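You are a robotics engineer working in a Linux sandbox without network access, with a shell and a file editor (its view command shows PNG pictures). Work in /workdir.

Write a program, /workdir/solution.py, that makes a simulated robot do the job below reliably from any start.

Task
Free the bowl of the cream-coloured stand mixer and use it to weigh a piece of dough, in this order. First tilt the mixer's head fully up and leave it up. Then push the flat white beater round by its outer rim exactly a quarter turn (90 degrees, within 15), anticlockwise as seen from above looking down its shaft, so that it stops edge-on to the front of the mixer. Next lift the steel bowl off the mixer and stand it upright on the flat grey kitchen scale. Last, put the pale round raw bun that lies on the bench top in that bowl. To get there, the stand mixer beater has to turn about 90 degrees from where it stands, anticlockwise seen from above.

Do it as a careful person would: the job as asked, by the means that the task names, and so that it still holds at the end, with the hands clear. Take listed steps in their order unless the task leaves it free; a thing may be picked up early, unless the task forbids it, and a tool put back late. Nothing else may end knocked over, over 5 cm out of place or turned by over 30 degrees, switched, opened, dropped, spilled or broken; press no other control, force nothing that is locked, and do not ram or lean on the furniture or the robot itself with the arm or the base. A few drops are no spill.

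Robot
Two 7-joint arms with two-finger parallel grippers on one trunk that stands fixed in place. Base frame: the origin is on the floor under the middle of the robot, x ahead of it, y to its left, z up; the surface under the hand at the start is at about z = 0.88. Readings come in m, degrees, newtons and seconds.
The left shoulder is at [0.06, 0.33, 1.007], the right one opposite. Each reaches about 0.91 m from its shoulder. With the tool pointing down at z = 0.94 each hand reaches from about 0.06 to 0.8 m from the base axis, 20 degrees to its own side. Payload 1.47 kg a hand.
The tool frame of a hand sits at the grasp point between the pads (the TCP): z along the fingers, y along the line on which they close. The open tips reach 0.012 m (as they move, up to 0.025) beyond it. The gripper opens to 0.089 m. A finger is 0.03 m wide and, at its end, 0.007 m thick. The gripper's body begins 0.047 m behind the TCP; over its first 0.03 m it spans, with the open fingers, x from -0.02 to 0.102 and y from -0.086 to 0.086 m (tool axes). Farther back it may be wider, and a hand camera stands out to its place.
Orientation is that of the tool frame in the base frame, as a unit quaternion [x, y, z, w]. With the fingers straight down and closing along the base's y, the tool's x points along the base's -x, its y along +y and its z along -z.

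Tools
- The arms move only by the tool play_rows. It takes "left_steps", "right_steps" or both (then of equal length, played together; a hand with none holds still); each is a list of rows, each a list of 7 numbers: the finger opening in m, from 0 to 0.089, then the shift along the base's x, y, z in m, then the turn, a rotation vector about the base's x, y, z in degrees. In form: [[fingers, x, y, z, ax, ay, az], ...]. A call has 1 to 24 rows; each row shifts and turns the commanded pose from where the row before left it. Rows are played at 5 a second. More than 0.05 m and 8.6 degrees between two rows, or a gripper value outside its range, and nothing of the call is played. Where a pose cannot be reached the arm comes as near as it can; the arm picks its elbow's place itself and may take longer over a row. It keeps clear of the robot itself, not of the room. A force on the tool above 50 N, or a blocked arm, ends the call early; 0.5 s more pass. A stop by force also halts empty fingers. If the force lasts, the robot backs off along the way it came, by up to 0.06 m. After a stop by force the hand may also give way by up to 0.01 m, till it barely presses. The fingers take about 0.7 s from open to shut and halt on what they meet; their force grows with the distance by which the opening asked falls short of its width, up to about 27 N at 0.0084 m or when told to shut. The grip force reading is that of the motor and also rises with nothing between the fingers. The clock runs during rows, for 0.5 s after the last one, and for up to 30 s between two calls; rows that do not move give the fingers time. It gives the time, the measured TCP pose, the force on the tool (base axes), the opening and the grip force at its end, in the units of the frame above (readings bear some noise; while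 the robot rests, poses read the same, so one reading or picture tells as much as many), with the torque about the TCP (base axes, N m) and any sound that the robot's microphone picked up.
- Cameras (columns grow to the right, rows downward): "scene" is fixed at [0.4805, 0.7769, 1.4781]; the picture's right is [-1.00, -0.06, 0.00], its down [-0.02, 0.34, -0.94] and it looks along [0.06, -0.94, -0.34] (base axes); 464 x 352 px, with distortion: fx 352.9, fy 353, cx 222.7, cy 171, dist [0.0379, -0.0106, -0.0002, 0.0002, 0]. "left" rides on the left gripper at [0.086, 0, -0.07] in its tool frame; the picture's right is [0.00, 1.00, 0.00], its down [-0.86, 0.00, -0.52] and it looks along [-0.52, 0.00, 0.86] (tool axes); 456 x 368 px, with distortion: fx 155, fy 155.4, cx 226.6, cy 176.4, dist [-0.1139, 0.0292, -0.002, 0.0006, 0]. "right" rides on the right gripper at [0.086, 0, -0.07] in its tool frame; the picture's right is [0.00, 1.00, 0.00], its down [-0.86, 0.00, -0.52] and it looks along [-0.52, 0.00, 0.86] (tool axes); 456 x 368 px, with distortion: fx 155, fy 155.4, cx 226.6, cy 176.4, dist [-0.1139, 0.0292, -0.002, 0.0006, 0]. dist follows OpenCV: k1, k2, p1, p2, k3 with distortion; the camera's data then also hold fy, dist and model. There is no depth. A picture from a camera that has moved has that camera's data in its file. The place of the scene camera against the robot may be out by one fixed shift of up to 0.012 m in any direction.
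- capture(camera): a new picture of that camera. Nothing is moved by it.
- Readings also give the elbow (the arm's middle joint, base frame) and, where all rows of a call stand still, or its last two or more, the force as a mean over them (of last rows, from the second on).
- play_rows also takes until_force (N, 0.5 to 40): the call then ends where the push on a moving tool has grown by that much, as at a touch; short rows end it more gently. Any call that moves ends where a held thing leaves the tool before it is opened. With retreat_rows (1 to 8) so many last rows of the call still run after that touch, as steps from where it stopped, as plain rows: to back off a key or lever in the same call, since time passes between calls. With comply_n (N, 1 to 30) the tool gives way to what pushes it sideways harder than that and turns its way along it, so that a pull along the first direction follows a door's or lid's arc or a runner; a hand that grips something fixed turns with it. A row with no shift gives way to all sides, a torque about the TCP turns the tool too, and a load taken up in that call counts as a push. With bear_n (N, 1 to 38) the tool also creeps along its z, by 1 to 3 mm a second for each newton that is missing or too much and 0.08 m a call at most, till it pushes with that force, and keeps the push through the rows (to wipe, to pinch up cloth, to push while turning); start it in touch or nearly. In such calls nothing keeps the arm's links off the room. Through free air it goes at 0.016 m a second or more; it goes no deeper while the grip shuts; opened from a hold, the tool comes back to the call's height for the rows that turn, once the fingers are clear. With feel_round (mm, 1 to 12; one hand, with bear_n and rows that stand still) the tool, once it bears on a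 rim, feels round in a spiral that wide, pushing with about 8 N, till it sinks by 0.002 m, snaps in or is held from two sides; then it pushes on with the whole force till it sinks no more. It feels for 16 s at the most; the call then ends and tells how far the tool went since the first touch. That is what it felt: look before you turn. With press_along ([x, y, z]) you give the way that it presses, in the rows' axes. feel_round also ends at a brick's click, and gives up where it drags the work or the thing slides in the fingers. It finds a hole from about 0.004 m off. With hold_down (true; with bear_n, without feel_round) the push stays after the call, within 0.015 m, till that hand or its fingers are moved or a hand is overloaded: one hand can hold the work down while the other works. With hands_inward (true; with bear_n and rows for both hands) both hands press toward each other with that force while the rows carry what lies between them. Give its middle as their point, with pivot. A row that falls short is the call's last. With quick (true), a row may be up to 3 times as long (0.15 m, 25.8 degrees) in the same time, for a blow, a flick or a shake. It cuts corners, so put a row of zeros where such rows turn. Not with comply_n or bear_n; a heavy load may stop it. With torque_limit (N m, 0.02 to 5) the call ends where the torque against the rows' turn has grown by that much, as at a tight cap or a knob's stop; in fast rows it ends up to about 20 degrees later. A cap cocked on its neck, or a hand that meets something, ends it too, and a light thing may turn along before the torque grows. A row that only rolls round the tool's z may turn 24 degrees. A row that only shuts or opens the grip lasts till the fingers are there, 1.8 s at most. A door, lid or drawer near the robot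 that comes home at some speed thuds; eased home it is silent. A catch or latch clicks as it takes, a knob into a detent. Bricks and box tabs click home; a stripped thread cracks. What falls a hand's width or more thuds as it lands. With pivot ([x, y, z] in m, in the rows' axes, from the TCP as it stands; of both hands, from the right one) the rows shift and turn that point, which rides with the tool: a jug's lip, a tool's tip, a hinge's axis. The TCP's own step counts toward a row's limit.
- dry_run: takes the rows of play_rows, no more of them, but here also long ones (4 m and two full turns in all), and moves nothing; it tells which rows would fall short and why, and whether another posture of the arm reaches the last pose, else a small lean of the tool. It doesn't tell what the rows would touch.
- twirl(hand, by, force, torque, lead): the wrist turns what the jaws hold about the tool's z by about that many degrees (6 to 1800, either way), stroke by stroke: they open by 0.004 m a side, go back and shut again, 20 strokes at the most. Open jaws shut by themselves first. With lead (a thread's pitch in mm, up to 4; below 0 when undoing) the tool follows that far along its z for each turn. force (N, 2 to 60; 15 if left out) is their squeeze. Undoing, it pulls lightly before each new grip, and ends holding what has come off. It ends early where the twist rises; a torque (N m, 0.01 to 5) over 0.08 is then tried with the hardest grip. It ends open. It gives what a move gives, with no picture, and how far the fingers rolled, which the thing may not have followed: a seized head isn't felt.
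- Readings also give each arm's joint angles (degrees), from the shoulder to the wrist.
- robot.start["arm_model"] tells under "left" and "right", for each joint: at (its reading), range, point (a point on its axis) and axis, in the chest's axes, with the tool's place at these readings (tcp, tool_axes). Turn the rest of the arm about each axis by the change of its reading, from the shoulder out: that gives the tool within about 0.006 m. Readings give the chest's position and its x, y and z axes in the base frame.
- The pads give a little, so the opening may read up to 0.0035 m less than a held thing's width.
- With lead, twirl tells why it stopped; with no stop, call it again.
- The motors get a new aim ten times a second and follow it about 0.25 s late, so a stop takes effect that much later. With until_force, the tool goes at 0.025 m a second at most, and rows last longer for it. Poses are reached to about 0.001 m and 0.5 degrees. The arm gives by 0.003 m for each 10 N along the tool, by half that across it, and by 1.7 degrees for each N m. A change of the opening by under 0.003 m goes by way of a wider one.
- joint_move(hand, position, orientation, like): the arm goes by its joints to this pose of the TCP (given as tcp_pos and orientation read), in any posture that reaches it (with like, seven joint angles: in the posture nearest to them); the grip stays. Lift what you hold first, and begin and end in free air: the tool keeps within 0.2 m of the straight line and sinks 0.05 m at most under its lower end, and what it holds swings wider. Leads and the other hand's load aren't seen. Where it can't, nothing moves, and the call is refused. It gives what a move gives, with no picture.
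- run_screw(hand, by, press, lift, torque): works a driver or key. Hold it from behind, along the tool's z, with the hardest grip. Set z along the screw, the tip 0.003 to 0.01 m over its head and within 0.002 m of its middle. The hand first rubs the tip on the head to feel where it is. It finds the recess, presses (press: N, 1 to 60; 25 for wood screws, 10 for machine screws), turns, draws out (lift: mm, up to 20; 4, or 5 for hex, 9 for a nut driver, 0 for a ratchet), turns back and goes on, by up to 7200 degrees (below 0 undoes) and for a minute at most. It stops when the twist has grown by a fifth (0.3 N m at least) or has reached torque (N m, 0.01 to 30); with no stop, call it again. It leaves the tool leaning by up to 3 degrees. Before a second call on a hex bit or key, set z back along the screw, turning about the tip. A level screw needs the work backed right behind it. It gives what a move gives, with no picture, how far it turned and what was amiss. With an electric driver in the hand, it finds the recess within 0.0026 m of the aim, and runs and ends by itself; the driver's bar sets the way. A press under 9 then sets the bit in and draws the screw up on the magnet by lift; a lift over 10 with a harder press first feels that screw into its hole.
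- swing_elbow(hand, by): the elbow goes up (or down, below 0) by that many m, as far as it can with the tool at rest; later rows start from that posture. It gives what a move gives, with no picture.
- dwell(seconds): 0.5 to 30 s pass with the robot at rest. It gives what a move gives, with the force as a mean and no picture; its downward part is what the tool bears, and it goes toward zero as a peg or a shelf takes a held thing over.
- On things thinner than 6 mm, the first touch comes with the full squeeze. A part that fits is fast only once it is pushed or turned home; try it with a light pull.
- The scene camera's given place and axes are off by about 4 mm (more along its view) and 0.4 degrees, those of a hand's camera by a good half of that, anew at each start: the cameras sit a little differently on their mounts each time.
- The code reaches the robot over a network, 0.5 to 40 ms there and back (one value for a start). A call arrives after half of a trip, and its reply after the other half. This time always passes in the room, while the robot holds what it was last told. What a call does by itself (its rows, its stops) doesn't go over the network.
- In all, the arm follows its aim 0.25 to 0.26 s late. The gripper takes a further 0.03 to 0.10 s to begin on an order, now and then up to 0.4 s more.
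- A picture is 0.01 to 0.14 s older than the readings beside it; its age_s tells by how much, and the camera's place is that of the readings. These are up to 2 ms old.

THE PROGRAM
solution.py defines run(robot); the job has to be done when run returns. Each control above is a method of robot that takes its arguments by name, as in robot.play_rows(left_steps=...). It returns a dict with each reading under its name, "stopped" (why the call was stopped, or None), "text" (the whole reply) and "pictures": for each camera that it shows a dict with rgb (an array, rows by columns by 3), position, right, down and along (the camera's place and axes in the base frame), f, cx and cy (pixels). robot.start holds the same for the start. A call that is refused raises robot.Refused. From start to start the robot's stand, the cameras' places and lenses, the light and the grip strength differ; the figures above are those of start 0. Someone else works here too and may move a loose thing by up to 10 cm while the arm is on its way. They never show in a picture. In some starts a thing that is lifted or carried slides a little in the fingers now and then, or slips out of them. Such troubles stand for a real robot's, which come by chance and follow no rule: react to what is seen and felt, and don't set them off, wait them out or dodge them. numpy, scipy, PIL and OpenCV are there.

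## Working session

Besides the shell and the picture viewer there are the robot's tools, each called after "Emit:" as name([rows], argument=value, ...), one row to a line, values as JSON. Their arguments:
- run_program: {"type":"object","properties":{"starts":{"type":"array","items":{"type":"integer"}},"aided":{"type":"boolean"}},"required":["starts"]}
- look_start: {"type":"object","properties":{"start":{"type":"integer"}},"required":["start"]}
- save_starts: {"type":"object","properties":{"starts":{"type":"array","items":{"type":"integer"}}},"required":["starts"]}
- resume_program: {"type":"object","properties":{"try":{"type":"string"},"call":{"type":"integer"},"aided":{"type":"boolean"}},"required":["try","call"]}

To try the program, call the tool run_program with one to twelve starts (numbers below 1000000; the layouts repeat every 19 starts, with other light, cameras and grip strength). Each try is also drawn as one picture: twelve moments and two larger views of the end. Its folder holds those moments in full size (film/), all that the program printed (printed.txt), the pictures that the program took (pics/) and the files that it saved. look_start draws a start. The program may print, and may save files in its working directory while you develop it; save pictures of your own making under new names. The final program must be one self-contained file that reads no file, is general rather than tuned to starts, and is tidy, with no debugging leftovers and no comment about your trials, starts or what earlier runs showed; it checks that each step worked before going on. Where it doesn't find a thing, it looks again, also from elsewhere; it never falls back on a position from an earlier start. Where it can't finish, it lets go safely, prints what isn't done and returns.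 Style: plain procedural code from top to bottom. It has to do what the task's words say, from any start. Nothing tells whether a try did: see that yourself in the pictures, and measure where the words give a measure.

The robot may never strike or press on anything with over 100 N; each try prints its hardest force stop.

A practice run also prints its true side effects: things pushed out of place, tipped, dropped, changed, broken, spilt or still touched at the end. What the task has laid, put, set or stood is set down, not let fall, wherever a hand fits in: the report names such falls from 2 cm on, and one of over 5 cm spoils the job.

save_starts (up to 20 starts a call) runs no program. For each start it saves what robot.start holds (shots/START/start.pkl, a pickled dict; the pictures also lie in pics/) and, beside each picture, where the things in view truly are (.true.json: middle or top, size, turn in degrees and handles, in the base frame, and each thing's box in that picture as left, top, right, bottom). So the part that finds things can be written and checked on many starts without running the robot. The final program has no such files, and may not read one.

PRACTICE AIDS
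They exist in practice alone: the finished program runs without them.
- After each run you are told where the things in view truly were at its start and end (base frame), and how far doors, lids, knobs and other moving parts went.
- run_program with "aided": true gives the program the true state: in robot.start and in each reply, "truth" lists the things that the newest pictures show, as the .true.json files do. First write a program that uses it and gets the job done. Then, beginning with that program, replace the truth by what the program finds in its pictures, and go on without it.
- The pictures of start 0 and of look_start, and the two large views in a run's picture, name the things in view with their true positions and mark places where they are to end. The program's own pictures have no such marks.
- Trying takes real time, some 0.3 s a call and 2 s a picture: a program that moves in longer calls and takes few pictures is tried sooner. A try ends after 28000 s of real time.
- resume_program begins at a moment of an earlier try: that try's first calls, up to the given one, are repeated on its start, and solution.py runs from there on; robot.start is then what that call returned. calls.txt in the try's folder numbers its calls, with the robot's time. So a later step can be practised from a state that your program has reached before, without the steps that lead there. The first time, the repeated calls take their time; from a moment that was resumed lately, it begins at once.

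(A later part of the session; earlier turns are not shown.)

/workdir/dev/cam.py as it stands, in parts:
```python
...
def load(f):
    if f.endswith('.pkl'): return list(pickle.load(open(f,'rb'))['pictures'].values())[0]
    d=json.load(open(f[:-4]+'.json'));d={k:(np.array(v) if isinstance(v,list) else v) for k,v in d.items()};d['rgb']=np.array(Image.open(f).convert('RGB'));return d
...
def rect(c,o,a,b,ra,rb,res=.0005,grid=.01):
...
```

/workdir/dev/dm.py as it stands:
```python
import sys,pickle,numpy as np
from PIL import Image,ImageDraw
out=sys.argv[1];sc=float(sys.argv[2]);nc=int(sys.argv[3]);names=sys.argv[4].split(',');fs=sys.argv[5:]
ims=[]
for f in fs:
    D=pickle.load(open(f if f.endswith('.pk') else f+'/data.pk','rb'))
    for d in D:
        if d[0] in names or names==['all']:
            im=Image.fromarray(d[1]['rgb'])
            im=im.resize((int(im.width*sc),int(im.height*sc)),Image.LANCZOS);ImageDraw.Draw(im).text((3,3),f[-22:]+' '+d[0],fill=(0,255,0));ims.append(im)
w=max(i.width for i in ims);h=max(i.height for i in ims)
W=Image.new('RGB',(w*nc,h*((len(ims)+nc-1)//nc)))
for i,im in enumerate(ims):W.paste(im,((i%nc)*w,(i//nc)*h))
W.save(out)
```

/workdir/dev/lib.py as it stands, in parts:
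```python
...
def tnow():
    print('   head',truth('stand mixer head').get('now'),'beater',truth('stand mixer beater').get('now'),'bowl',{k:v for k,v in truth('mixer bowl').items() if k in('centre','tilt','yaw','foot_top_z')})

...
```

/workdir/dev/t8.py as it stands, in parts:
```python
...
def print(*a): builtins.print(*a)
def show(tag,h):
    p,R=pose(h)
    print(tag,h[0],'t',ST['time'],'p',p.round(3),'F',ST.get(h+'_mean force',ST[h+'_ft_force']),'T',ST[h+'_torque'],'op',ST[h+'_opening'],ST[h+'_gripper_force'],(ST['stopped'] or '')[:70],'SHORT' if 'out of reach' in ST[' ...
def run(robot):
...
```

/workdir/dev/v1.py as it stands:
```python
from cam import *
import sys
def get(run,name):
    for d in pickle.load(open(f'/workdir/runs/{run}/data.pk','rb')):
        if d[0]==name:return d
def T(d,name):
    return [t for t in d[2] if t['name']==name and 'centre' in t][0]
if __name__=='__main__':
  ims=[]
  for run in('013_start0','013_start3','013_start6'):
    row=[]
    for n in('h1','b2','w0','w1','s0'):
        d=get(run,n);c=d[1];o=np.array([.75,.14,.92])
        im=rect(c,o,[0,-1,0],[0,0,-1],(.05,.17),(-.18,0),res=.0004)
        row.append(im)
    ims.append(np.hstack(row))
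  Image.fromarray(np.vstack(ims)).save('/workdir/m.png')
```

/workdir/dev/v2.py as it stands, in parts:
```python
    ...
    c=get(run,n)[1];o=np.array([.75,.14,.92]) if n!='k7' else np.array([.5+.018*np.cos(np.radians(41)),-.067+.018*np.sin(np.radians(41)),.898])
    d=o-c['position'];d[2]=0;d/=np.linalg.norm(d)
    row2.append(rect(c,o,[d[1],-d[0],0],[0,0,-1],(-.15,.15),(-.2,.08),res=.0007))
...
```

View /workdir/m.png

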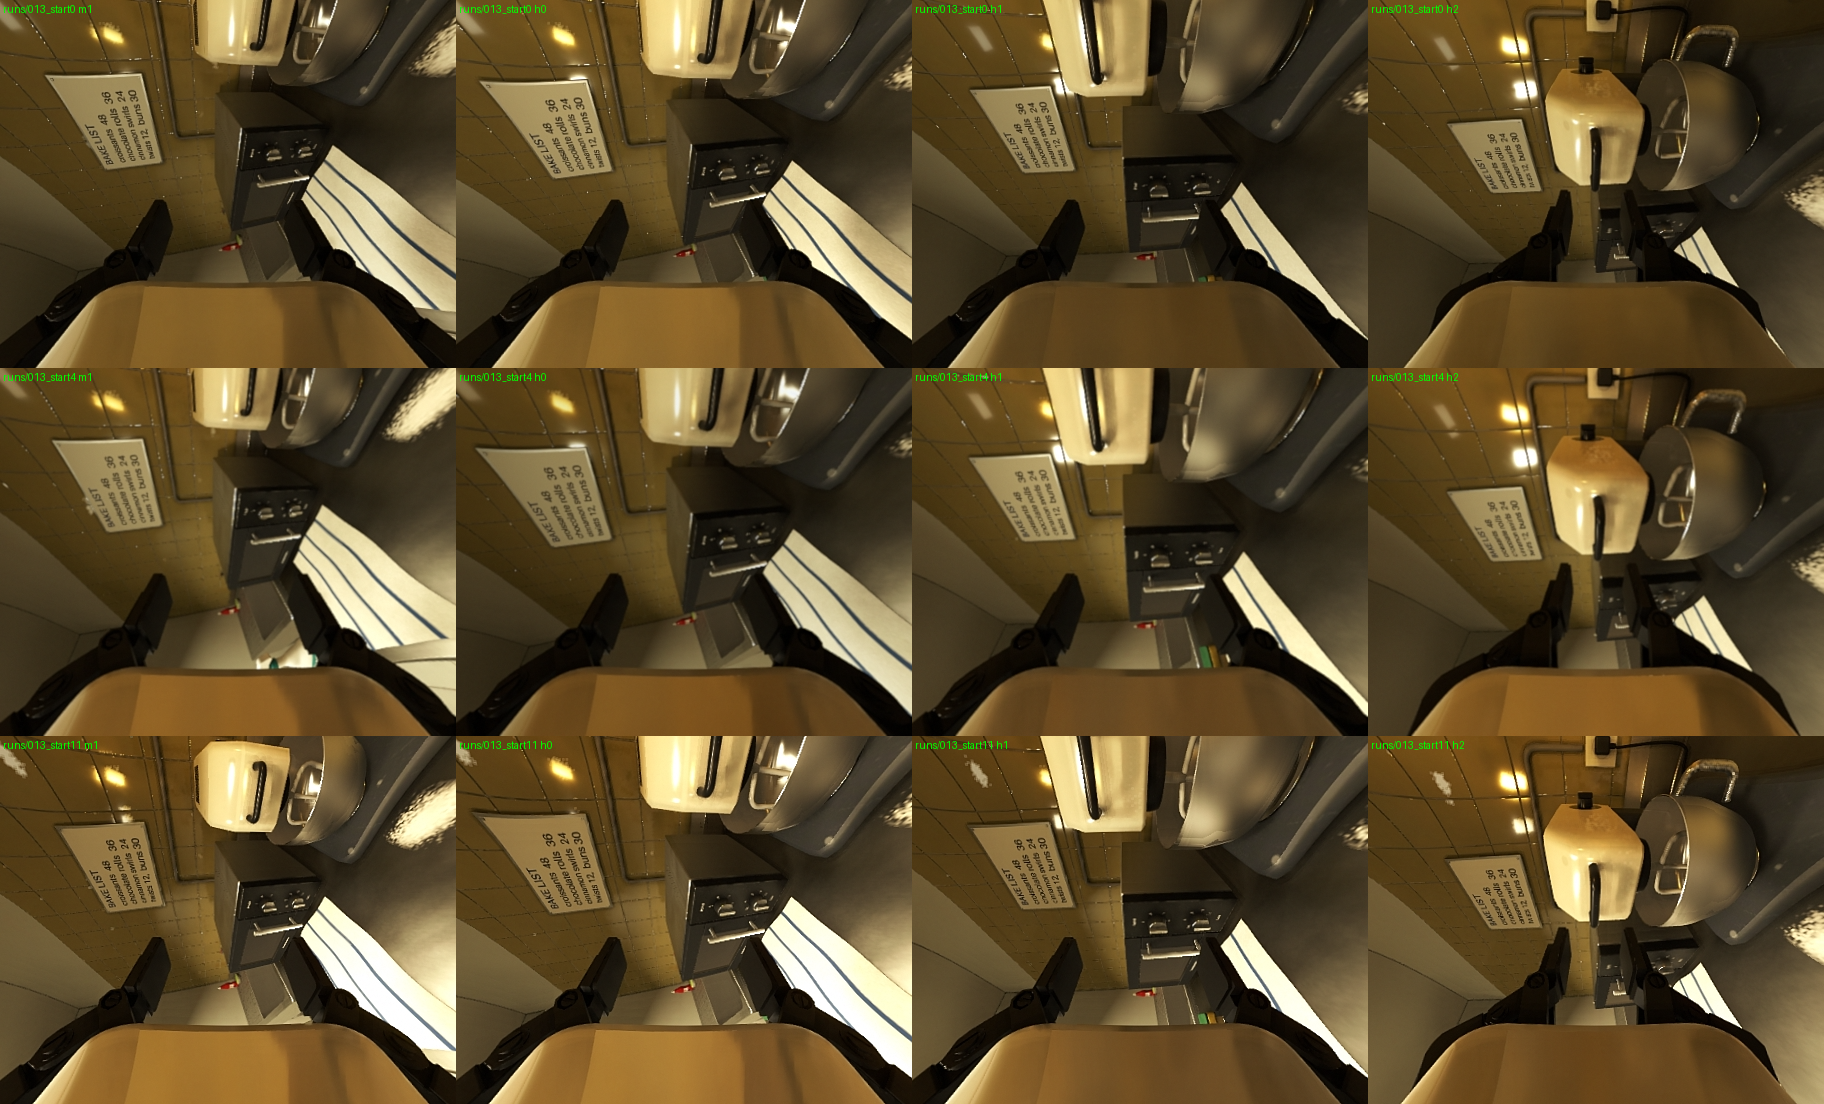

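```bash
cd /workdir; python dev/dm.py m.png 1 4 start_left,start_right,m0,b0,b1,b2,b4,b5,w0,w1,w2,w3 runs/013_start4
```

```text
(no output)
```

View /workdir/m.png

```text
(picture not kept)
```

```bash
cd /workdir; python dev/dm.py m2.png 1 4 s0,s1,s3,s4,s5,s6,s7,u0,u1,u3,u4,u6 runs/013_start4
```

```text
(no output)
```

View /workdir/m2.png

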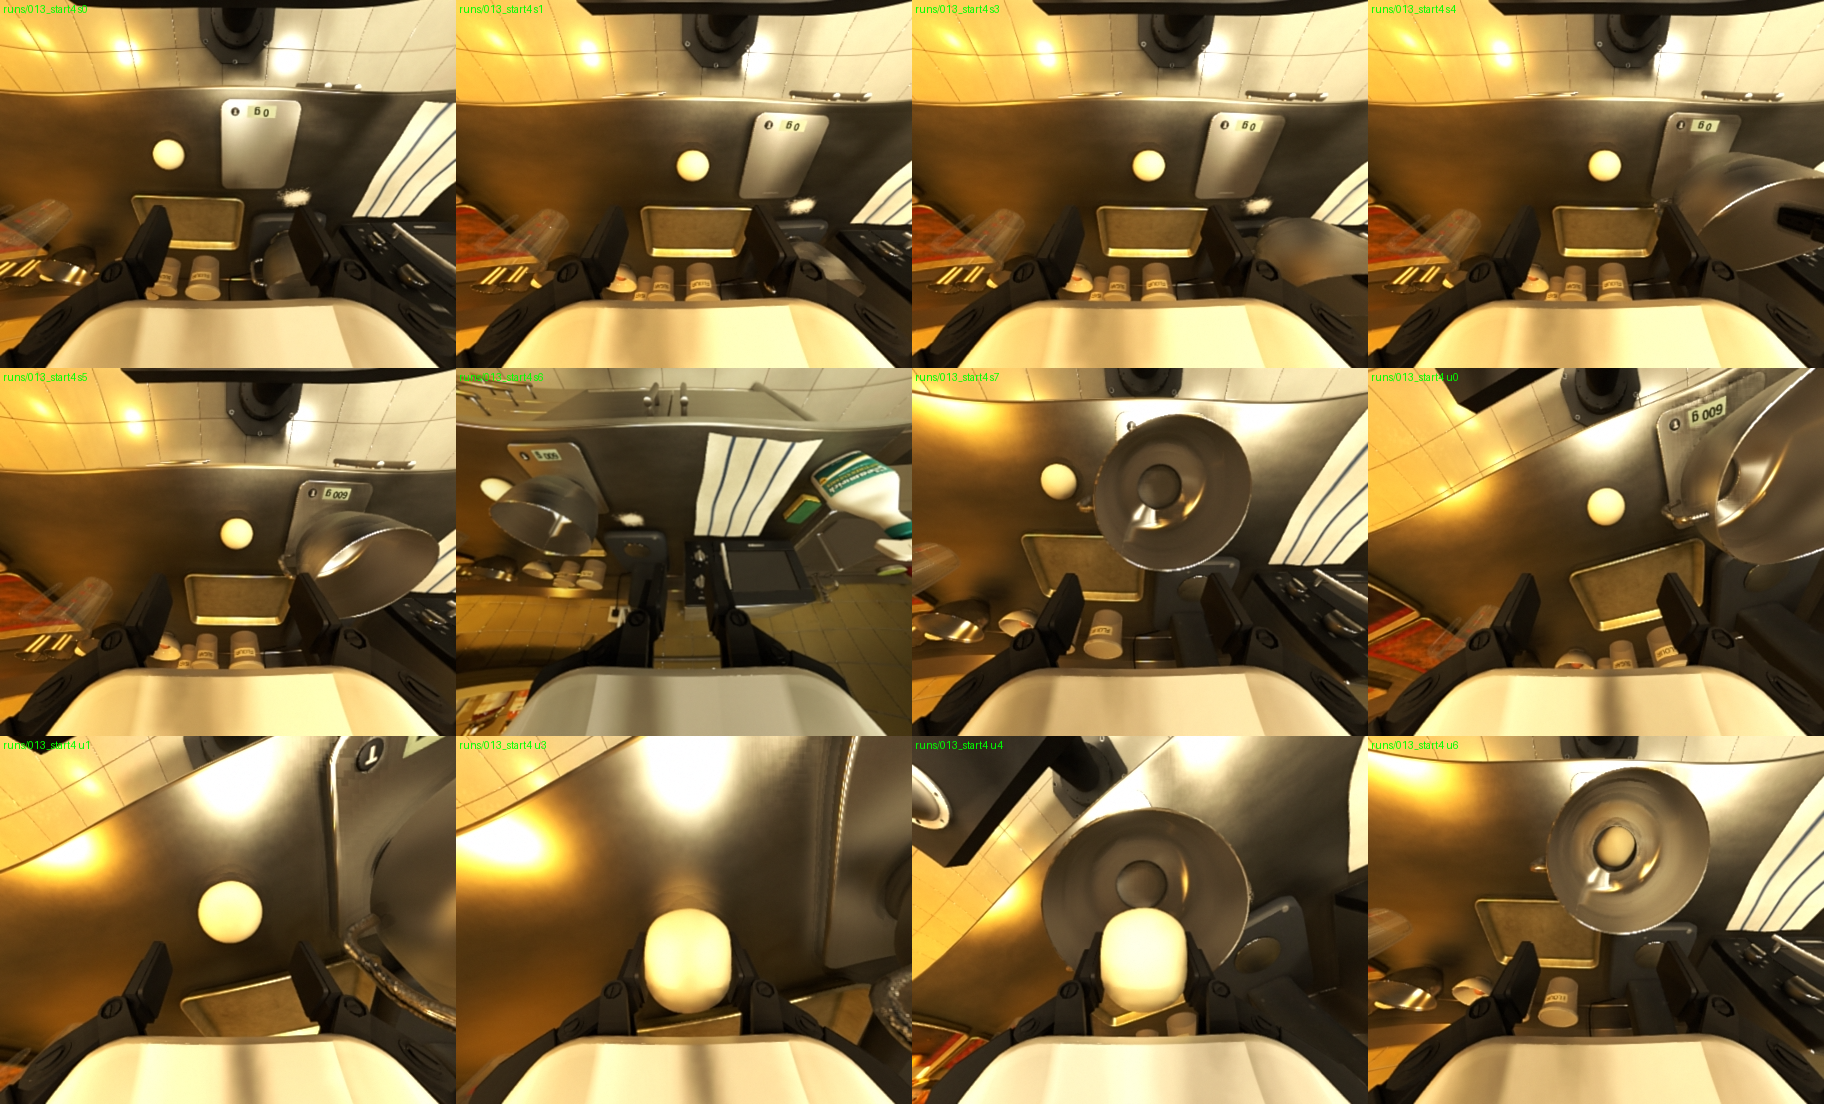

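```bash
cd /workdir/dev; cat > vis.py <<'EOF'
import itertools

import cv2
import numpy as np
from scipy.spatial.transform import Rotation

X, Y, Z = np.eye(3)
BAR_HALF, BAR_LEG, BAR_RADIUS = 0.044, 0.03, 0.006
BEATER_OUTLINE = [(0, 0.018), (0.045, 0.022), (0.054, 0.036), (0.05, 0.086), (0.045, 0.093), (0, 0.124)]
BEATER_RADIUS = 0.0045
BOWL_RADIUS, BOWL_HEIGHT = 0.1, 0.151
SCALE_SIZE = (0.22, 0.17, 0.018)
BUN_RADIUS, BUN_HALF_HEIGHT = 0.036, 0.0245


def unit(v):
    return v / (np.linalg.norm(v, axis=-1, keepdims=True) + 1e-12)


def turn(axis, degrees):
    return Rotation.from_rotvec(np.multiply.outer(np.radians(degrees), axis)).as_matrix()


def project(view, points):
    d = (points - view['position']) @ np.array([view['right'], view['down'], view['along']]).T
    depth = np.maximum(d[..., 2], 1e-3)
    x, y = d[..., 0] / depth, d[..., 1] / depth
    r2 = np.minimum(x * x + y * y, 5)
    k1, k2, p1, p2, k3 = view['dist']
    k = 1 + r2 * (k1 + r2 * (k2 + r2 * k3))
    u = view['f'] * (x * k + 2 * p1 * x * y + p2 * (r2 + 2 * x * x)) + view['cx']
    v = view['fy'] * (y * k + p1 * (r2 + 2 * y * y) + 2 * p2 * x * y) + view['cy']
    return np.where(d[..., 2] > 0.02, u, -99).astype(np.float32), v.astype(np.float32)


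def make_view(picture, tcp, axes, opening):
    view = {k: np.asarray(picture[k], float) for k in ('position', 'right', 'down', 'along', 'f', 'fy', 'cx', 'cy', 'dist')}
    image = np.log(cv2.GaussianBlur(picture['rgb'].astype(np.float32), (0, 0), 0.7) + 12)
    own = np.zeros(image.shape[:2], np.uint8)
    own[int(view['cy'] + 0.66 * view['f']):] = 1
    for side in (-1, 1):
        finger = [(x, side * (opening / 2 + y), z) for x in (-0.017, 0.017)
                  for y, z in ((-0.002, 0.025), (0.012, 0.025), (0.04, -0.047), (-0.002, -0.047))]
        corners = np.stack(project(view, tcp + np.array(finger) @ axes.T), -1)
        cv2.fillConvexPoly(own, cv2.convexHull(corners.astype(np.int32)), 1)
    image[own > 0] = np.nan
    view['image'] = image
    return view


def colour(view, points):
    return cv2.remap(view['image'], *project(view, points), cv2.INTER_LINEAR, borderValue=(np.nan,) * 3)


def wire(corners, spacing):
    points, tangents = [], []
    for a, b in itertools.pairwise(np.array(corners, float)):
        n = max(1, round(np.linalg.norm(b - a) / spacing))
        points += [a + (b - a) * (i + 0.5) / n for i in range(n)]
        tangents += [unit(b - a)] * n
    return np.array(points), np.array(tangents)


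def place(shape, origins, turns):
    points, tangents = shape
    return origins[:, None] + points @ turns.swapaxes(-1, -2), tangents @ turns.swapaxes(-1, -2)


def tube_score(view, points, tangents, radius, sign):
    across = unit(np.cross(tangents, points - view['position'])) * radius
    a, b, c, d = (sign * colour(view, points + k * across).mean(-1) for k in (-1.6, -0.45, 0.45, 1.6))
    return np.nan_to_num(np.tanh(2 * np.minimum((b + c) / 2 - a, (b + c) / 2 - d))).mean(-1)


def edge_score(view, points, tangents, pixels, floor=0.1):
    sight = points - view['position']
    reach = pixels * (sight @ view['along'])[..., None] / view['f']
    across = unit(np.cross(tangents, sight))
    along = np.cross(unit(sight), across)
    step, ripple = (((colour(view, points + reach * d) - colour(view, points - reach * d)) ** 2).mean(-1) for d in (across, along))
    return np.nan_to_num((step - ripple) / (step + ripple + floor ** 2)).mean(-1)


def search(score, middle, spread, step, keep=6):
    middle, spread, step = (np.array(a, float) for a in (middle, spread, step))
    lines = [m + s * np.arange(-(w // s), w // s + 1) for m, w, s in zip(middle, spread + 1e-9, step)]
    grid = np.stack(np.meshgrid(*lines), -1).reshape(-1, len(step))
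    rough = np.concatenate([score(grid[i:i + 2000], True) for i in range(0, len(grid), 2000)])
    shifts = np.array(list(itertools.product(*[(0, -1, 1) if w else (0,) for w in spread]))) * step
    results = []
    for _ in range(keep):
        best = grid[rough.argmax()]
        rough[(np.abs(grid - best) < 2.5 * step).all(1)] = -np.inf
        size = 0.5
        while size > 0.03:
            values = score(best + size * shifts, False)
            best = best + size * shifts[values.argmax()]
            size /= 2 if values.argmax() == 0 else 1
        results.append((values.max(), best))
    return max(results, key=lambda r: r[0])
EOF
cat > ev.py <<'EOF'
import pickle,glob,time,sys
import vis
from vis import *
from PIL import Image
np.set_printoptions(precision=4,suppress=True,linewidth=160)
RUNS=sorted(glob.glob('/workdir/runs/013_start*'))+['/workdir/runs/012_start1','/workdir/runs/012_start8']
_c={}
def data(run):
    if run not in _c:_c[run]={d[0]:d for d in pickle.load(open(run+'/data.pk','rb'))}
    return _c[run]
def V(run,n,opening=.089):
    d=data(run)[n];c=d[1]
    al,ri,do=(np.array(c[k]) for k in('along','right','down'))
    R=np.stack([-.516*al-.857*do,ri,.857*al-.516*do],1);p=np.array(c['position'])-R@[.086,0,-.07]
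    v=make_view(c,p,R,{'h2':.04,'w3':.03,'s6':.03}.get(n,opening));v['rgb']=c['rgb'];return v
def off(run):
    return np.array([[0,0,0],[.05,0,0],[0,.05,0]][int(run.split('start')[1])%19%3])
def T(run,n,name):
    t=[t for t in data(run)[n][2] if t['name']==name and 'centre' in t]
    return t[0] if t else None
def draw(v,pts=(),sc=1):
    im=v['rgb'].copy();im[np.isnan(v['image'][...,0]),2]=120
    im=cv2.resize(im,None,fx=sc,fy=sc,interpolation=cv2.INTER_CUBIC)
    for P in pts:
        u,w=project(v,np.asarray(P).reshape(-1,3))
        for a,b in zip(u,w):cv2.circle(im,(int((a+.5)*sc),int((b+.5)*sc)),1,(0,255,0),-1)
    return im
def save(ims,nc):
    ims=list(ims)+[np.zeros_like(ims[0])]*(-len(ims)%nc)
    Image.fromarray(np.vstack([np.hstack(ims[i:i+nc]) for i in range(0,len(ims),nc)])).save('/workdir/m.png')
EOF
cat > e_h.py <<'EOF'
from ev import *
BAR=wire([(.028,-.044,0),(.008,-.044,0),(0,-.036,0),(0,.036,0),(.008,.044,0),(.028,.044,0)],.005)
def fit(views,mid,spread,step):
    def score(p,rough):
        P,Tn=place(BAR,p[:,:3],turn(Z,p[:,3]))
        return np.mean([tube_score(v,P,Tn,BAR_RADIUS,-1) for v in views],0)
    return search(score,mid,spread,step)
ims=[]
for run in RUNS:
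    h=np.array([.654,.14,1.168])+off(run);t=time.time()
    s1,p1=fit([V(run,n) for n in('m0','m1')],[.68,.15,1.168,0],[.16,.24,.02,0],[.008,.012,.005,5]);t=time.time()-t
    vs=[V(run,n) for n in('m0','m1','h0','h1','h2')]
    s,p=fit(vs,p1,[.012,.012,.006,15],[.004,.004,.003,5])
    print(run[-8:],'%.1fs'%t,round(s1,2),(p1[:3]-h)*1000,round(s,2),(p[:3]-h)*1000,p[3])
    if len(ims)<10: ims+=[draw(v,[place(BAR,p[None,:3],turn(Z,p[None,3]))[0]],2)[:,200:700] for v in vs]
save(ims[:5],5)
EOF
python --version; python e_h.py
```

```text
Python 3.13.15
3_start0 0.4s 0.44 [ 23.25    -9.5    -10.3125] 0.51 [-1.75   -7.375  -2.7188] -8.125
_start10 0.3s 0.49 [ 22.5    -14.      -7.0313] 0.5 [ -2.375  -11.5      0.0938] -6.5625
_start11 0.4s 0.58 [ 11.75   -15.25    -5.4687] 0.59 [  2.75  -12.875  -1.625] -2.03125
_start12 0.4s 0.39 [ -4.25   -12.875    2.3437] 0.51 [-4.75   -6.875  -0.4688] -15.9375
_start13 0.3s 0.48 [  2.5    -11.      -0.1562] 0.55 [ 0.375  -9.875   0.7813] -0.46875
3_start2 0.4s 0.54 [  5.5    -10.75    -2.9687] 0.55 [  1.25   -10.5     -0.7188] -0.3125
3_start3 0.4s 0.4 [-1.25   -8.      3.5937] 0.52 [ 1.625 -7.625  3.5  ] 0.9375
3_start4 0.3s 0.47 [  0.     -11.      -2.0312] 0.53 [  1.5    -11.5     -2.9687] 2.34375
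3_start5 0.3s 0.52 [ -1.     -13.375    1.5625] 0.55 [ -1.875  -12.625    1.2812] -0.9375
3_start6 0.4s 0.41 [ 5.25 -9.5   0.  ] 0.52 [-3.    -6.5    0.375] -11.40625
3_start7 0.4s 0.45 [  6.5    -11.       0.9375] 0.53 [  0.5    -11.125    2.4375] -0.78125
3_start9 0.3s 0.42 [-1.75   -5.      2.8125] 0.55 [ 2.625  -5.625   0.9375] -0.15625
2_start1 0.3s 0.47 [  3.   -11.    -1.25] 0.55 [-0.625  -9.875  -0.3125] -0.78125
2_start8 0.3s 0.57 [ 14.75   -10.375   -4.5312] 0.59 [  2.5   -11.375  -0.125] -2.5
```

View /workdir/m.png

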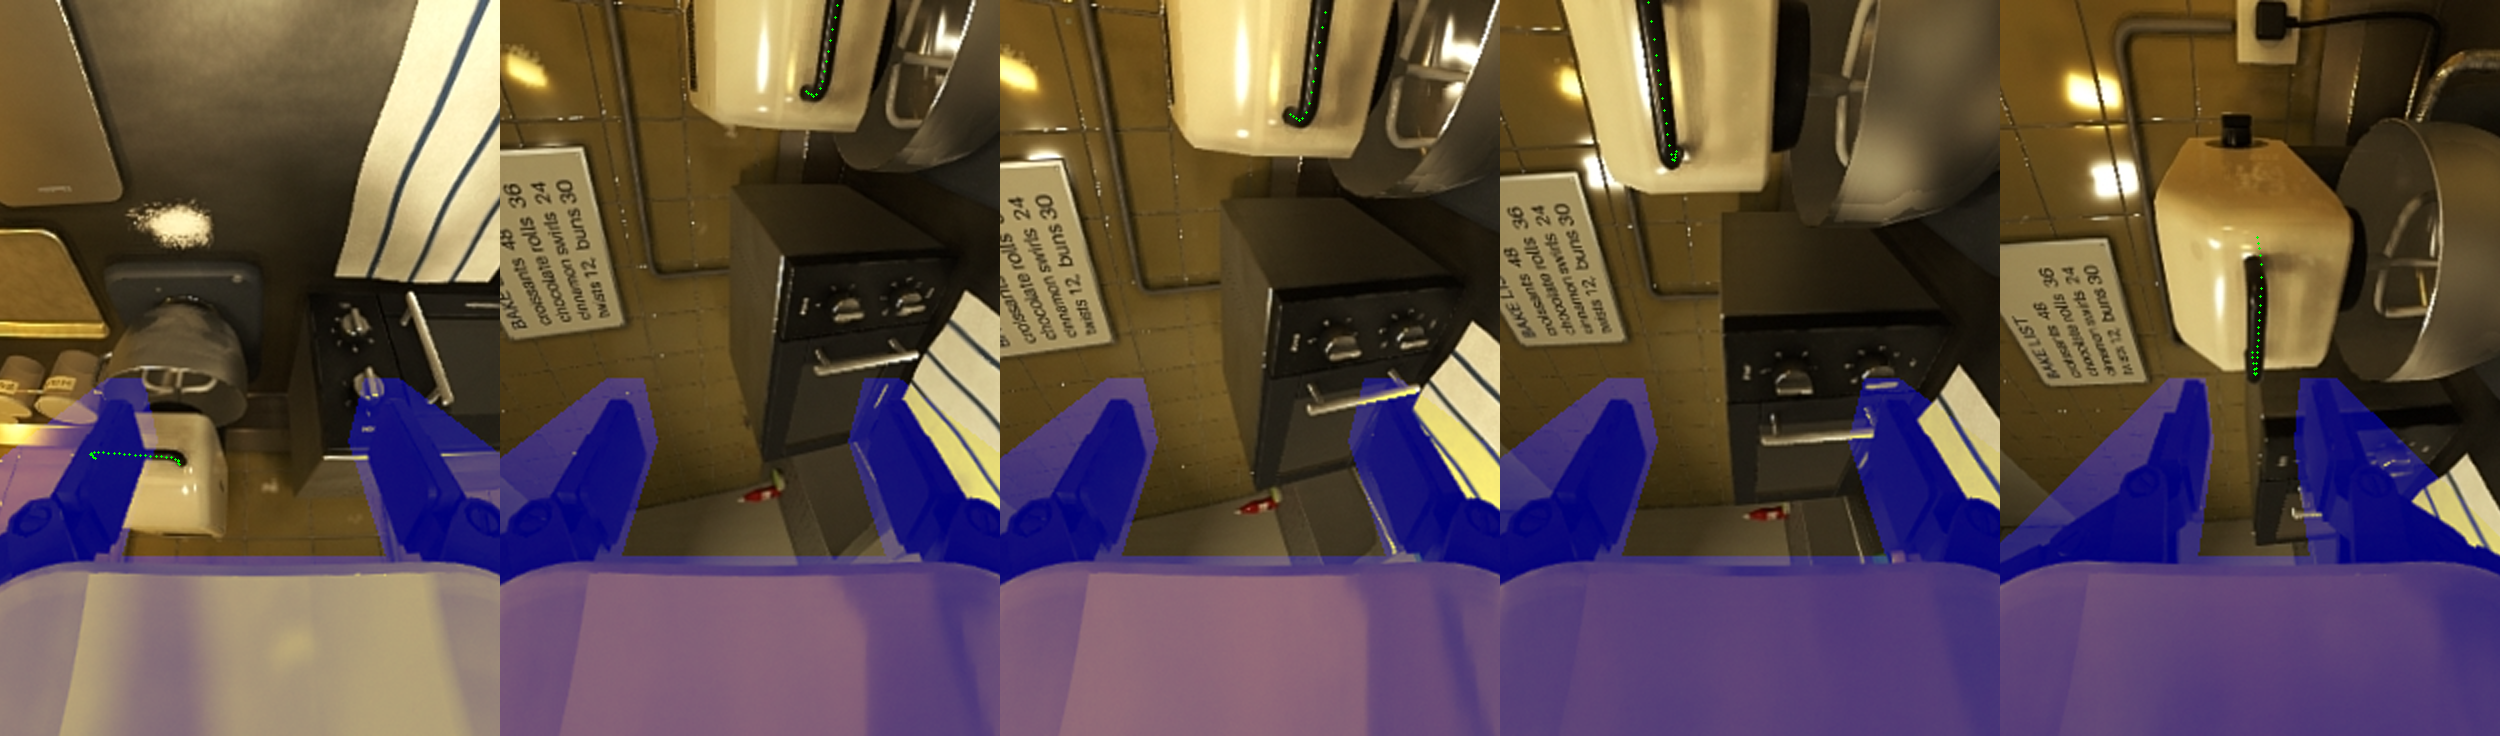

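```bash
cd /workdir/dev; cat > e_h2.py <<'EOF'
from ev import *
from scipy.optimize import minimize
VS={run:[V(run,n) for n in('m0','m1','h0','h1','h2')] for run in RUNS}
def shape(half,corner,leg,splay):
    pts=[(leg,-half-splay,0),(corner,-half,0),(0,-half+corner,0),(0,half-corner,0),(corner,half,0),(leg,half+splay,0)]
    ns=[4,2,12,2,4];P=[];Tn=[]
    for a,b,n in zip(np.array(pts),np.array(pts)[1:],ns):
        P+=[a+(b-a)*(i+.5)/n for i in range(n)];Tn+=[unit(b-a)]*n
    return np.array(P),np.array(Tn)
g=np.stack(np.meshgrid(*[np.arange(-3,3.1,1)*.001]*3),-1).reshape(-1,3)
for half in(.03,.033,.036,.039):
  for corner in(.003,.007):
    for rad in(.0045,.006):
        S=shape(half,corner,.026,0);tot=[];e=[]
        for run in RUNS:
            h=np.array([.654,.14,1.168])+off(run)
            P,Tn=place(S,h+g,np.eye(3)[None])
            s=np.mean([tube_score(v,P,Tn,rad,-1) for v in VS[run]],0);tot.append(s.max());e.append(g[s.argmax()])
        print(half,corner,rad,'%.3f'%np.mean(tot),np.mean(e,0)*1000,np.std(e,0)*1000)
EOF
python e_h2.py
```

```text
0.03 0.003 0.0045 0.624 [ 1.5     2.2857 -0.7143] [0.9063 1.0302 1.4846]
0.03 0.003 0.006 0.673 [ 2.3571  1.3571 -0.3571] [0.8113 1.8364 1.7569]
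0.03 0.007 0.0045 0.643 [-0.6429  2.5714 -0.3571] [0.895  0.7284 1.586 ]
0.03 0.007 0.006 0.683 [ 0.4286  2.0714 -0.1429] [1.2936 1.0996 1.7261]
0.033 0.003 0.0045 0.624 [ 1.7143 -0.2143 -0.5714] [1.3325 1.78   1.6351]
0.033 0.003 0.006 0.653 [ 2.5    -0.3571 -0.2143] [0.6268 1.4932 1.6978]
0.033 0.007 0.0045 0.645 [ 0.0714  0.2857 -0.3571] [1.1628 1.532  1.586 ]
0.033 0.007 0.006 0.673 [ 1.1429  0.     -0.1429] [1.3553 1.7728 1.767 ]
0.036 0.003 0.0045 0.571 [ 2.     -2.1429 -0.5   ] [1.069  1.1249 1.6366]
0.036 0.003 0.006 0.600 [ 2.3571 -2.1429 -0.0714] [1.1089 1.407  1.6675]
0.036 0.007 0.0045 0.602 [ 0.1429 -1.7143 -0.3571] [1.0595 1.2778 1.6304]
0.036 0.007 0.006 0.626 [ 1.4286 -1.7143  0.    ] [1.4498 1.6225 1.7728]
0.039 0.003 0.0045 0.441 [ 2.     -3.     -0.2857] [1.3628 0.     1.532 ]
0.039 0.003 0.006 0.498 [ 2.5714 -2.8571  0.2143] [0.6227 0.5151 1.6115]
0.039 0.007 0.0045 0.484 [ 0.4286 -2.9286 -0.2857] [1.5452 0.2575 1.666 ]
0.039 0.007 0.006 0.533 [ 1.7857 -2.7857  0.2143] [1.0127 0.7726 1.6115]
```

```bash
cd /workdir/dev; cat > e_b.py <<'EOF'
from ev import *
half=[(0,r,-d) for r,d in BEATER_OUTLINE]
out=wire(half+[(0,-r,z) for _,r,z in half[-2::-1]],.008);sp=wire([(0,0,-.025),(0,0,-.118)],.008)
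BEATER=tuple(np.vstack(x) for x in zip(out,sp))
def pose_(p): return place(BEATER,p[:,:3],turn(Y,50.)@turn(Z,p[:,3]))
def fit(views,mid,spread,step):
    def score(p,rough):
        return np.mean([tube_score(v,*pose_(p),BEATER_RADIUS,1) for v in views],0)
    return search(score,mid,spread,step)
ims=[]
for run in RUNS:
    o=np.array([.955,.14,1.112])+turn(Y,50.)@[-.205,0,-.044]+off(run);t=time.time()
    vs=[V(run,n) for n in('b0','b1','b2')]
    s,p=fit(vs,[*(o+[.003,-.002,.001]),5],[.015,.02,.015,85],[.005,.005,.005,10]);t=time.time()-t
    v2=[V(run,n) for n in('b4','b5')]
    s2,p2=fit(v2,[*p[:3],85],[.004,.004,.004,85],[.004,.004,.004,5])
    tr=[T(run,n,'stand mixer beater')['now'] for n in('b1','b5')]
    print(run[-8:],'%.1fs'%t,round(s,2),((p[:3]-o)*1000).round(1),round(p[3]-tr[0],1),'|',round(s2,2),((p2[:3]-o)*1000).round(1),round(p2[3]-tr[1],1),tr)
    if len(ims)<5: ims+=[draw(v,[pose_(p[None])[0]],2)[:400,200:700] for v in vs]+[draw(v,[pose_(p2[None])[0]],2)[:400,200:700] for v in v2]
save(ims,3)
EOF
python e_b.py
cat > e_w.py <<'EOF'
from ev import *
a=np.radians(np.arange(0,360,6.));RING=np.stack([np.cos(a),np.sin(a),0*a],1);TAN=np.cross(Z,RING)
def fit(views,mid,spread,step):
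    def score(p,rough):
        P=p[:,None,:3]+BOWL_RADIUS*RING
        return np.mean([edge_score(v,P,TAN,3 if rough else 1.2,.12) for v in views],0)
    return search(score,mid,spread,step)
def centre(t):
    y=np.radians(t['yaw']);return np.array([t['centre'][0]-.018*np.cos(y),t['centre'][1]-.018*np.sin(y),t['foot_top_z'][1]])
for run in RUNS:
    o=np.array([.75,.14,1.071])+off(run);t=time.time();line=run[-8:]
    for ns in(('w0','w1','w2'),('w1','w2'),('w2',),('s5','s6'),('s7',),('s5','s7'),('u4',),('u6',)):
        if ns[0] not in data(run):continue
        if ns[0][0]!='w':o=centre(T(run,ns[0],'mixer bowl'))
        s,p=fit([V(run,n) for n in ns],o+[.013,-.007,0],[.2,.2,.004*(len(ns)>1)],[.008,.008,.008])
        line+=' | %.2f %s'%(s,((p-o)*1000).round().astype(int))
    print(line,'%.1f'%(time.time()-t))
EOF
python e_w.py
```

```text
3_start0 0.8s 0.71 [ 0.2 -0.1 -2.1] -0.6 | 0.3 [ 1.6 -0.6 -1. ] 0.7 [0.0, 87.4]
_start10 0.8s 0.68 [-0.6 -1.8  1. ] 0.6 | 0.32 [-1.1 -2.8  2.2] -0.3 [0.0, 92.3]
_start11 0.8s 0.73 [-1.7 -4.  -0.9] 0.3 | 0.38 [-0.8 -3.8  0. ] -0.5 [0.0, 92.4]
_start12 0.8s 0.69 [-4.7 -2.5 -0.3] 0.3 | 0.33 [-4.4 -3.   1.2] 0.8 [0.0, 86.7]
_start13 0.8s 0.73 [-1.2  0.8 -0.3] 0.3 | 0.33 [1.9 1.4 1.1] -0.6 [0.0, 93.6]
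3_start2 0.8s 0.7 [-0.1  1.8 -0.6] 0.3 | 0.31 [0.5 1.  0.6] -0.0 [0.0, 92.7]
3_start3 0.8s 0.73 [-0.4  3.6  3.2] 0.9 | 0.31 [-1.2  3.   4.2] 0.7 [0.0, 91.2]
3_start4 0.8s 0.7 [-5.1 -1.5 -2.9] 0.0 | 0.34 [-0.9 -1.3 -2.4] -0.2 [0.0, 90.5]
3_start5 0.8s 0.72 [-3.4  0.3  0.5] 0.0 | 0.34 [-0.2  0.5  1.3] -0.6 [0.0, 92.9]
3_start6 0.7s 0.71 [-3.4 -0.4  1. ] 0.3 | 0.32 [-3.4 -0.2  1.5] 0.5 [0.0, 90.1]
3_start7 0.7s 0.7 [-2.8 -0.9  2.9] 0.0 | 0.34 [-2.4 -1.4  3.6] 0.2 [0.0, 91.4]
3_start9 0.7s 0.75 [-0.8  4.1  0.5] 0.3 | 0.31 [2.4 4.3 1.7] 0.3 [0.0, 91.6]
2_start1 0.9s 0.71 [-2.2  1.  -1.7] 0.3 | 0.29 [-2.2  0.5 -0.2] 0.6 [0.0, 89.4]
2_start8 0.8s 0.74 [-0.3 -0.8 -0.1] 0.3 | 0.37 [-0.5 -1.8  1.5] 0.3 [0.0, 89.7]
3_start0 | 0.67 [ 3  3 -5] | 0.74 [ 3  2 -5] | 0.49 [-1  3  0] | 0.55 [ 1  3 -5] | 0.71 [4 4 0] | 0.61 [ 4  3 -2] | 0.47 [4 1 0] | 0.73 [3 1 0] 1.4
_start10 | 0.60 [ 2 -2 -3] | 0.72 [ 2 -2 -2] | 0.64 [-3 -1  0] | 0.54 [-1 -3  1] | 0.74 [4 3 0] | 0.62 [ 5  3 -2] | 0.47 [ 4 -2  0] | 0.80 [2 2 0] 1.4
_start11 | 0.68 [-1 -2 -2] | 0.75 [-1 -2 -2] | 0.64 [-3 -1  0] | 0.56 [-6  2  0] | 0.76 [0 2 0] | 0.58 [ 1  3 -1] | 0.51 [0 0 0] | 0.81 [-1  1  0] 1.4
_start12 | 0.67 [-1  1  1] | 0.75 [-1  1  1] | 0.70 [ 0 -1  0] | 0.51 [0 0 0] | 0.68 [5 2 0] | 0.59 [5 2 1] | 0.45 [3 0 0] | 0.78 [4 3 0] 1.5
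_start13 | 0.63 [ 4  0 -3] | 0.73 [ 4  0 -3] | 0.55 [1 0 0] | 0.52 [ 4 -6 -3] | 0.59 [ 7 -1  0] | 0.60 [ 8  0 -7] | 0.40 [ 3 -7  0] | 0.62 [ 7 -2  0] 1.4
3_start2 | 0.64 [ 5  1 -4] | 0.73 [ 4  0 -3] | 0.60 [-2  3  0] | 0.54 [ 2 -1 -2] | 0.66 [3 2 0] | 0.57 [ 4  4 -3] | 0.41 [ 4 -1  0] | 0.69 [3 1 0] 1.3
3_start3 | 0.64 [ 5 -3  1] | 0.71 [ 5 -3  1] | 0.63 [ 5 -4  0] | 0.53 [-3 -3  2] | 0.74 [1 0 0] | 0.61 [ 1  0 -1] | 0.49 [ 1 -1  0] | 0.78 [0 1 0] 1.3
3_start4 | 0.60 [1 2 0] | 0.70 [1 2 0] | 0.67 [1 2 0] | 0.53 [-1 -2  2] | 0.68 [-3  1  0] | 0.61 [-2  3 -2] | 0.50 [0 2 0] | 0.70 [-3  4  0] 1.4
3_start5 | 0.65 [ 4 -2  0] | 0.70 [ 3 -1  0] | 0.65 [ 3 -1  0] | 0.54 [-2 -3 -1] | 0.67 [ 2 -2  0] | 0.58 [ 1  0 -7] | 0.44 [ 2 -4  0] | 0.77 [ 3 -3  0] 1.5
3_start6 | 0.66 [0 0 1] | 0.74 [0 0 1] | 0.67 [ 1 -1  0] | 0.52 [-4 -4  0] | 0.76 [1 0 0] | 0.58 [-3  1 -4] | 0.50 [-2  0  0] | 0.79 [-1 -2  0] 1.4
3_start7 | 0.60 [ 1 -3  0] | 0.69 [ 1 -2  1] | 0.62 [ 1 -4  0] | 0.51 [ 5 -6 -1] | 0.64 [ 3 -3  0] | 0.65 [ 3 -1 -5] | 0.44 [ 4 -4  0] | 0.70 [ 3 -3  0] 1.4
3_start9 | 0.62 [8 0 1] | 0.69 [7 1 1] | 0.62 [7 0 0] 0.7
2_start1 | 0.60 [4 1 0] | 0.69 [4 2 0] | 0.60 [5 0 0] | 0.49 [-2 -1 -1] | 0.74 [ 2 -2  0] | 0.61 [ 1 -4  1] | 0.47 [-2 -4  0] | 0.78 [ 0 -2  0] 1.3
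2_start8 | 0.66 [ 2 -1 -2] | 0.73 [ 2 -1 -2] | 0.62 [1 0 0] | 0.55 [-2  2 -1] | 0.76 [0 2 0] | 0.58 [-2  3 -2] | 0.50 [-1 -1  0] | 0.79 [-1  1  0] 1.4
```

```bash
cd /workdir/dev; ls; cat > v3.py <<'EOF'
from v1 import *
ims=[]
for run,n in(('013_start0','s0'),('013_start9','s0'),('013_start4','s1'),('013_start3','m0'),('013_start0','s1'),('013_start6','start_left'),('013_start3','s4'),('013_start5','u0')):
    c=get(run,n)[1];o=np.array([[0,0,0],[.05,0,0],[0,.05,0]][int(run[9:])%3])
    ims.append(rect(c,o+[.44,.01,.898],[0,-1,0],[-1,0,0],(-.12,.12),(-.14,.14),res=.0006))
Image.fromarray(np.vstack([np.hstack(ims[:4]),np.hstack(ims[4:])])).save('/workdir/m.png')
EOF
python v3.py
```

```text
a1.py
a2.py
a3.py
bsim.py
cam.py
dm.py
e1.py
e2.py
e3.py
e4.py
e5.py
e6.py
e7.py
e8.py
e_b.py
e_h.py
e_h2.py
e_w.py
ev.py
ikl.py
kin.py
lib.py
mk.sh
mont.py
t1.py
t2.py
t3.py
t4.py
t5.py
t6.py
t7.py
t8.py
v1.py
v2.py
vis.py
```

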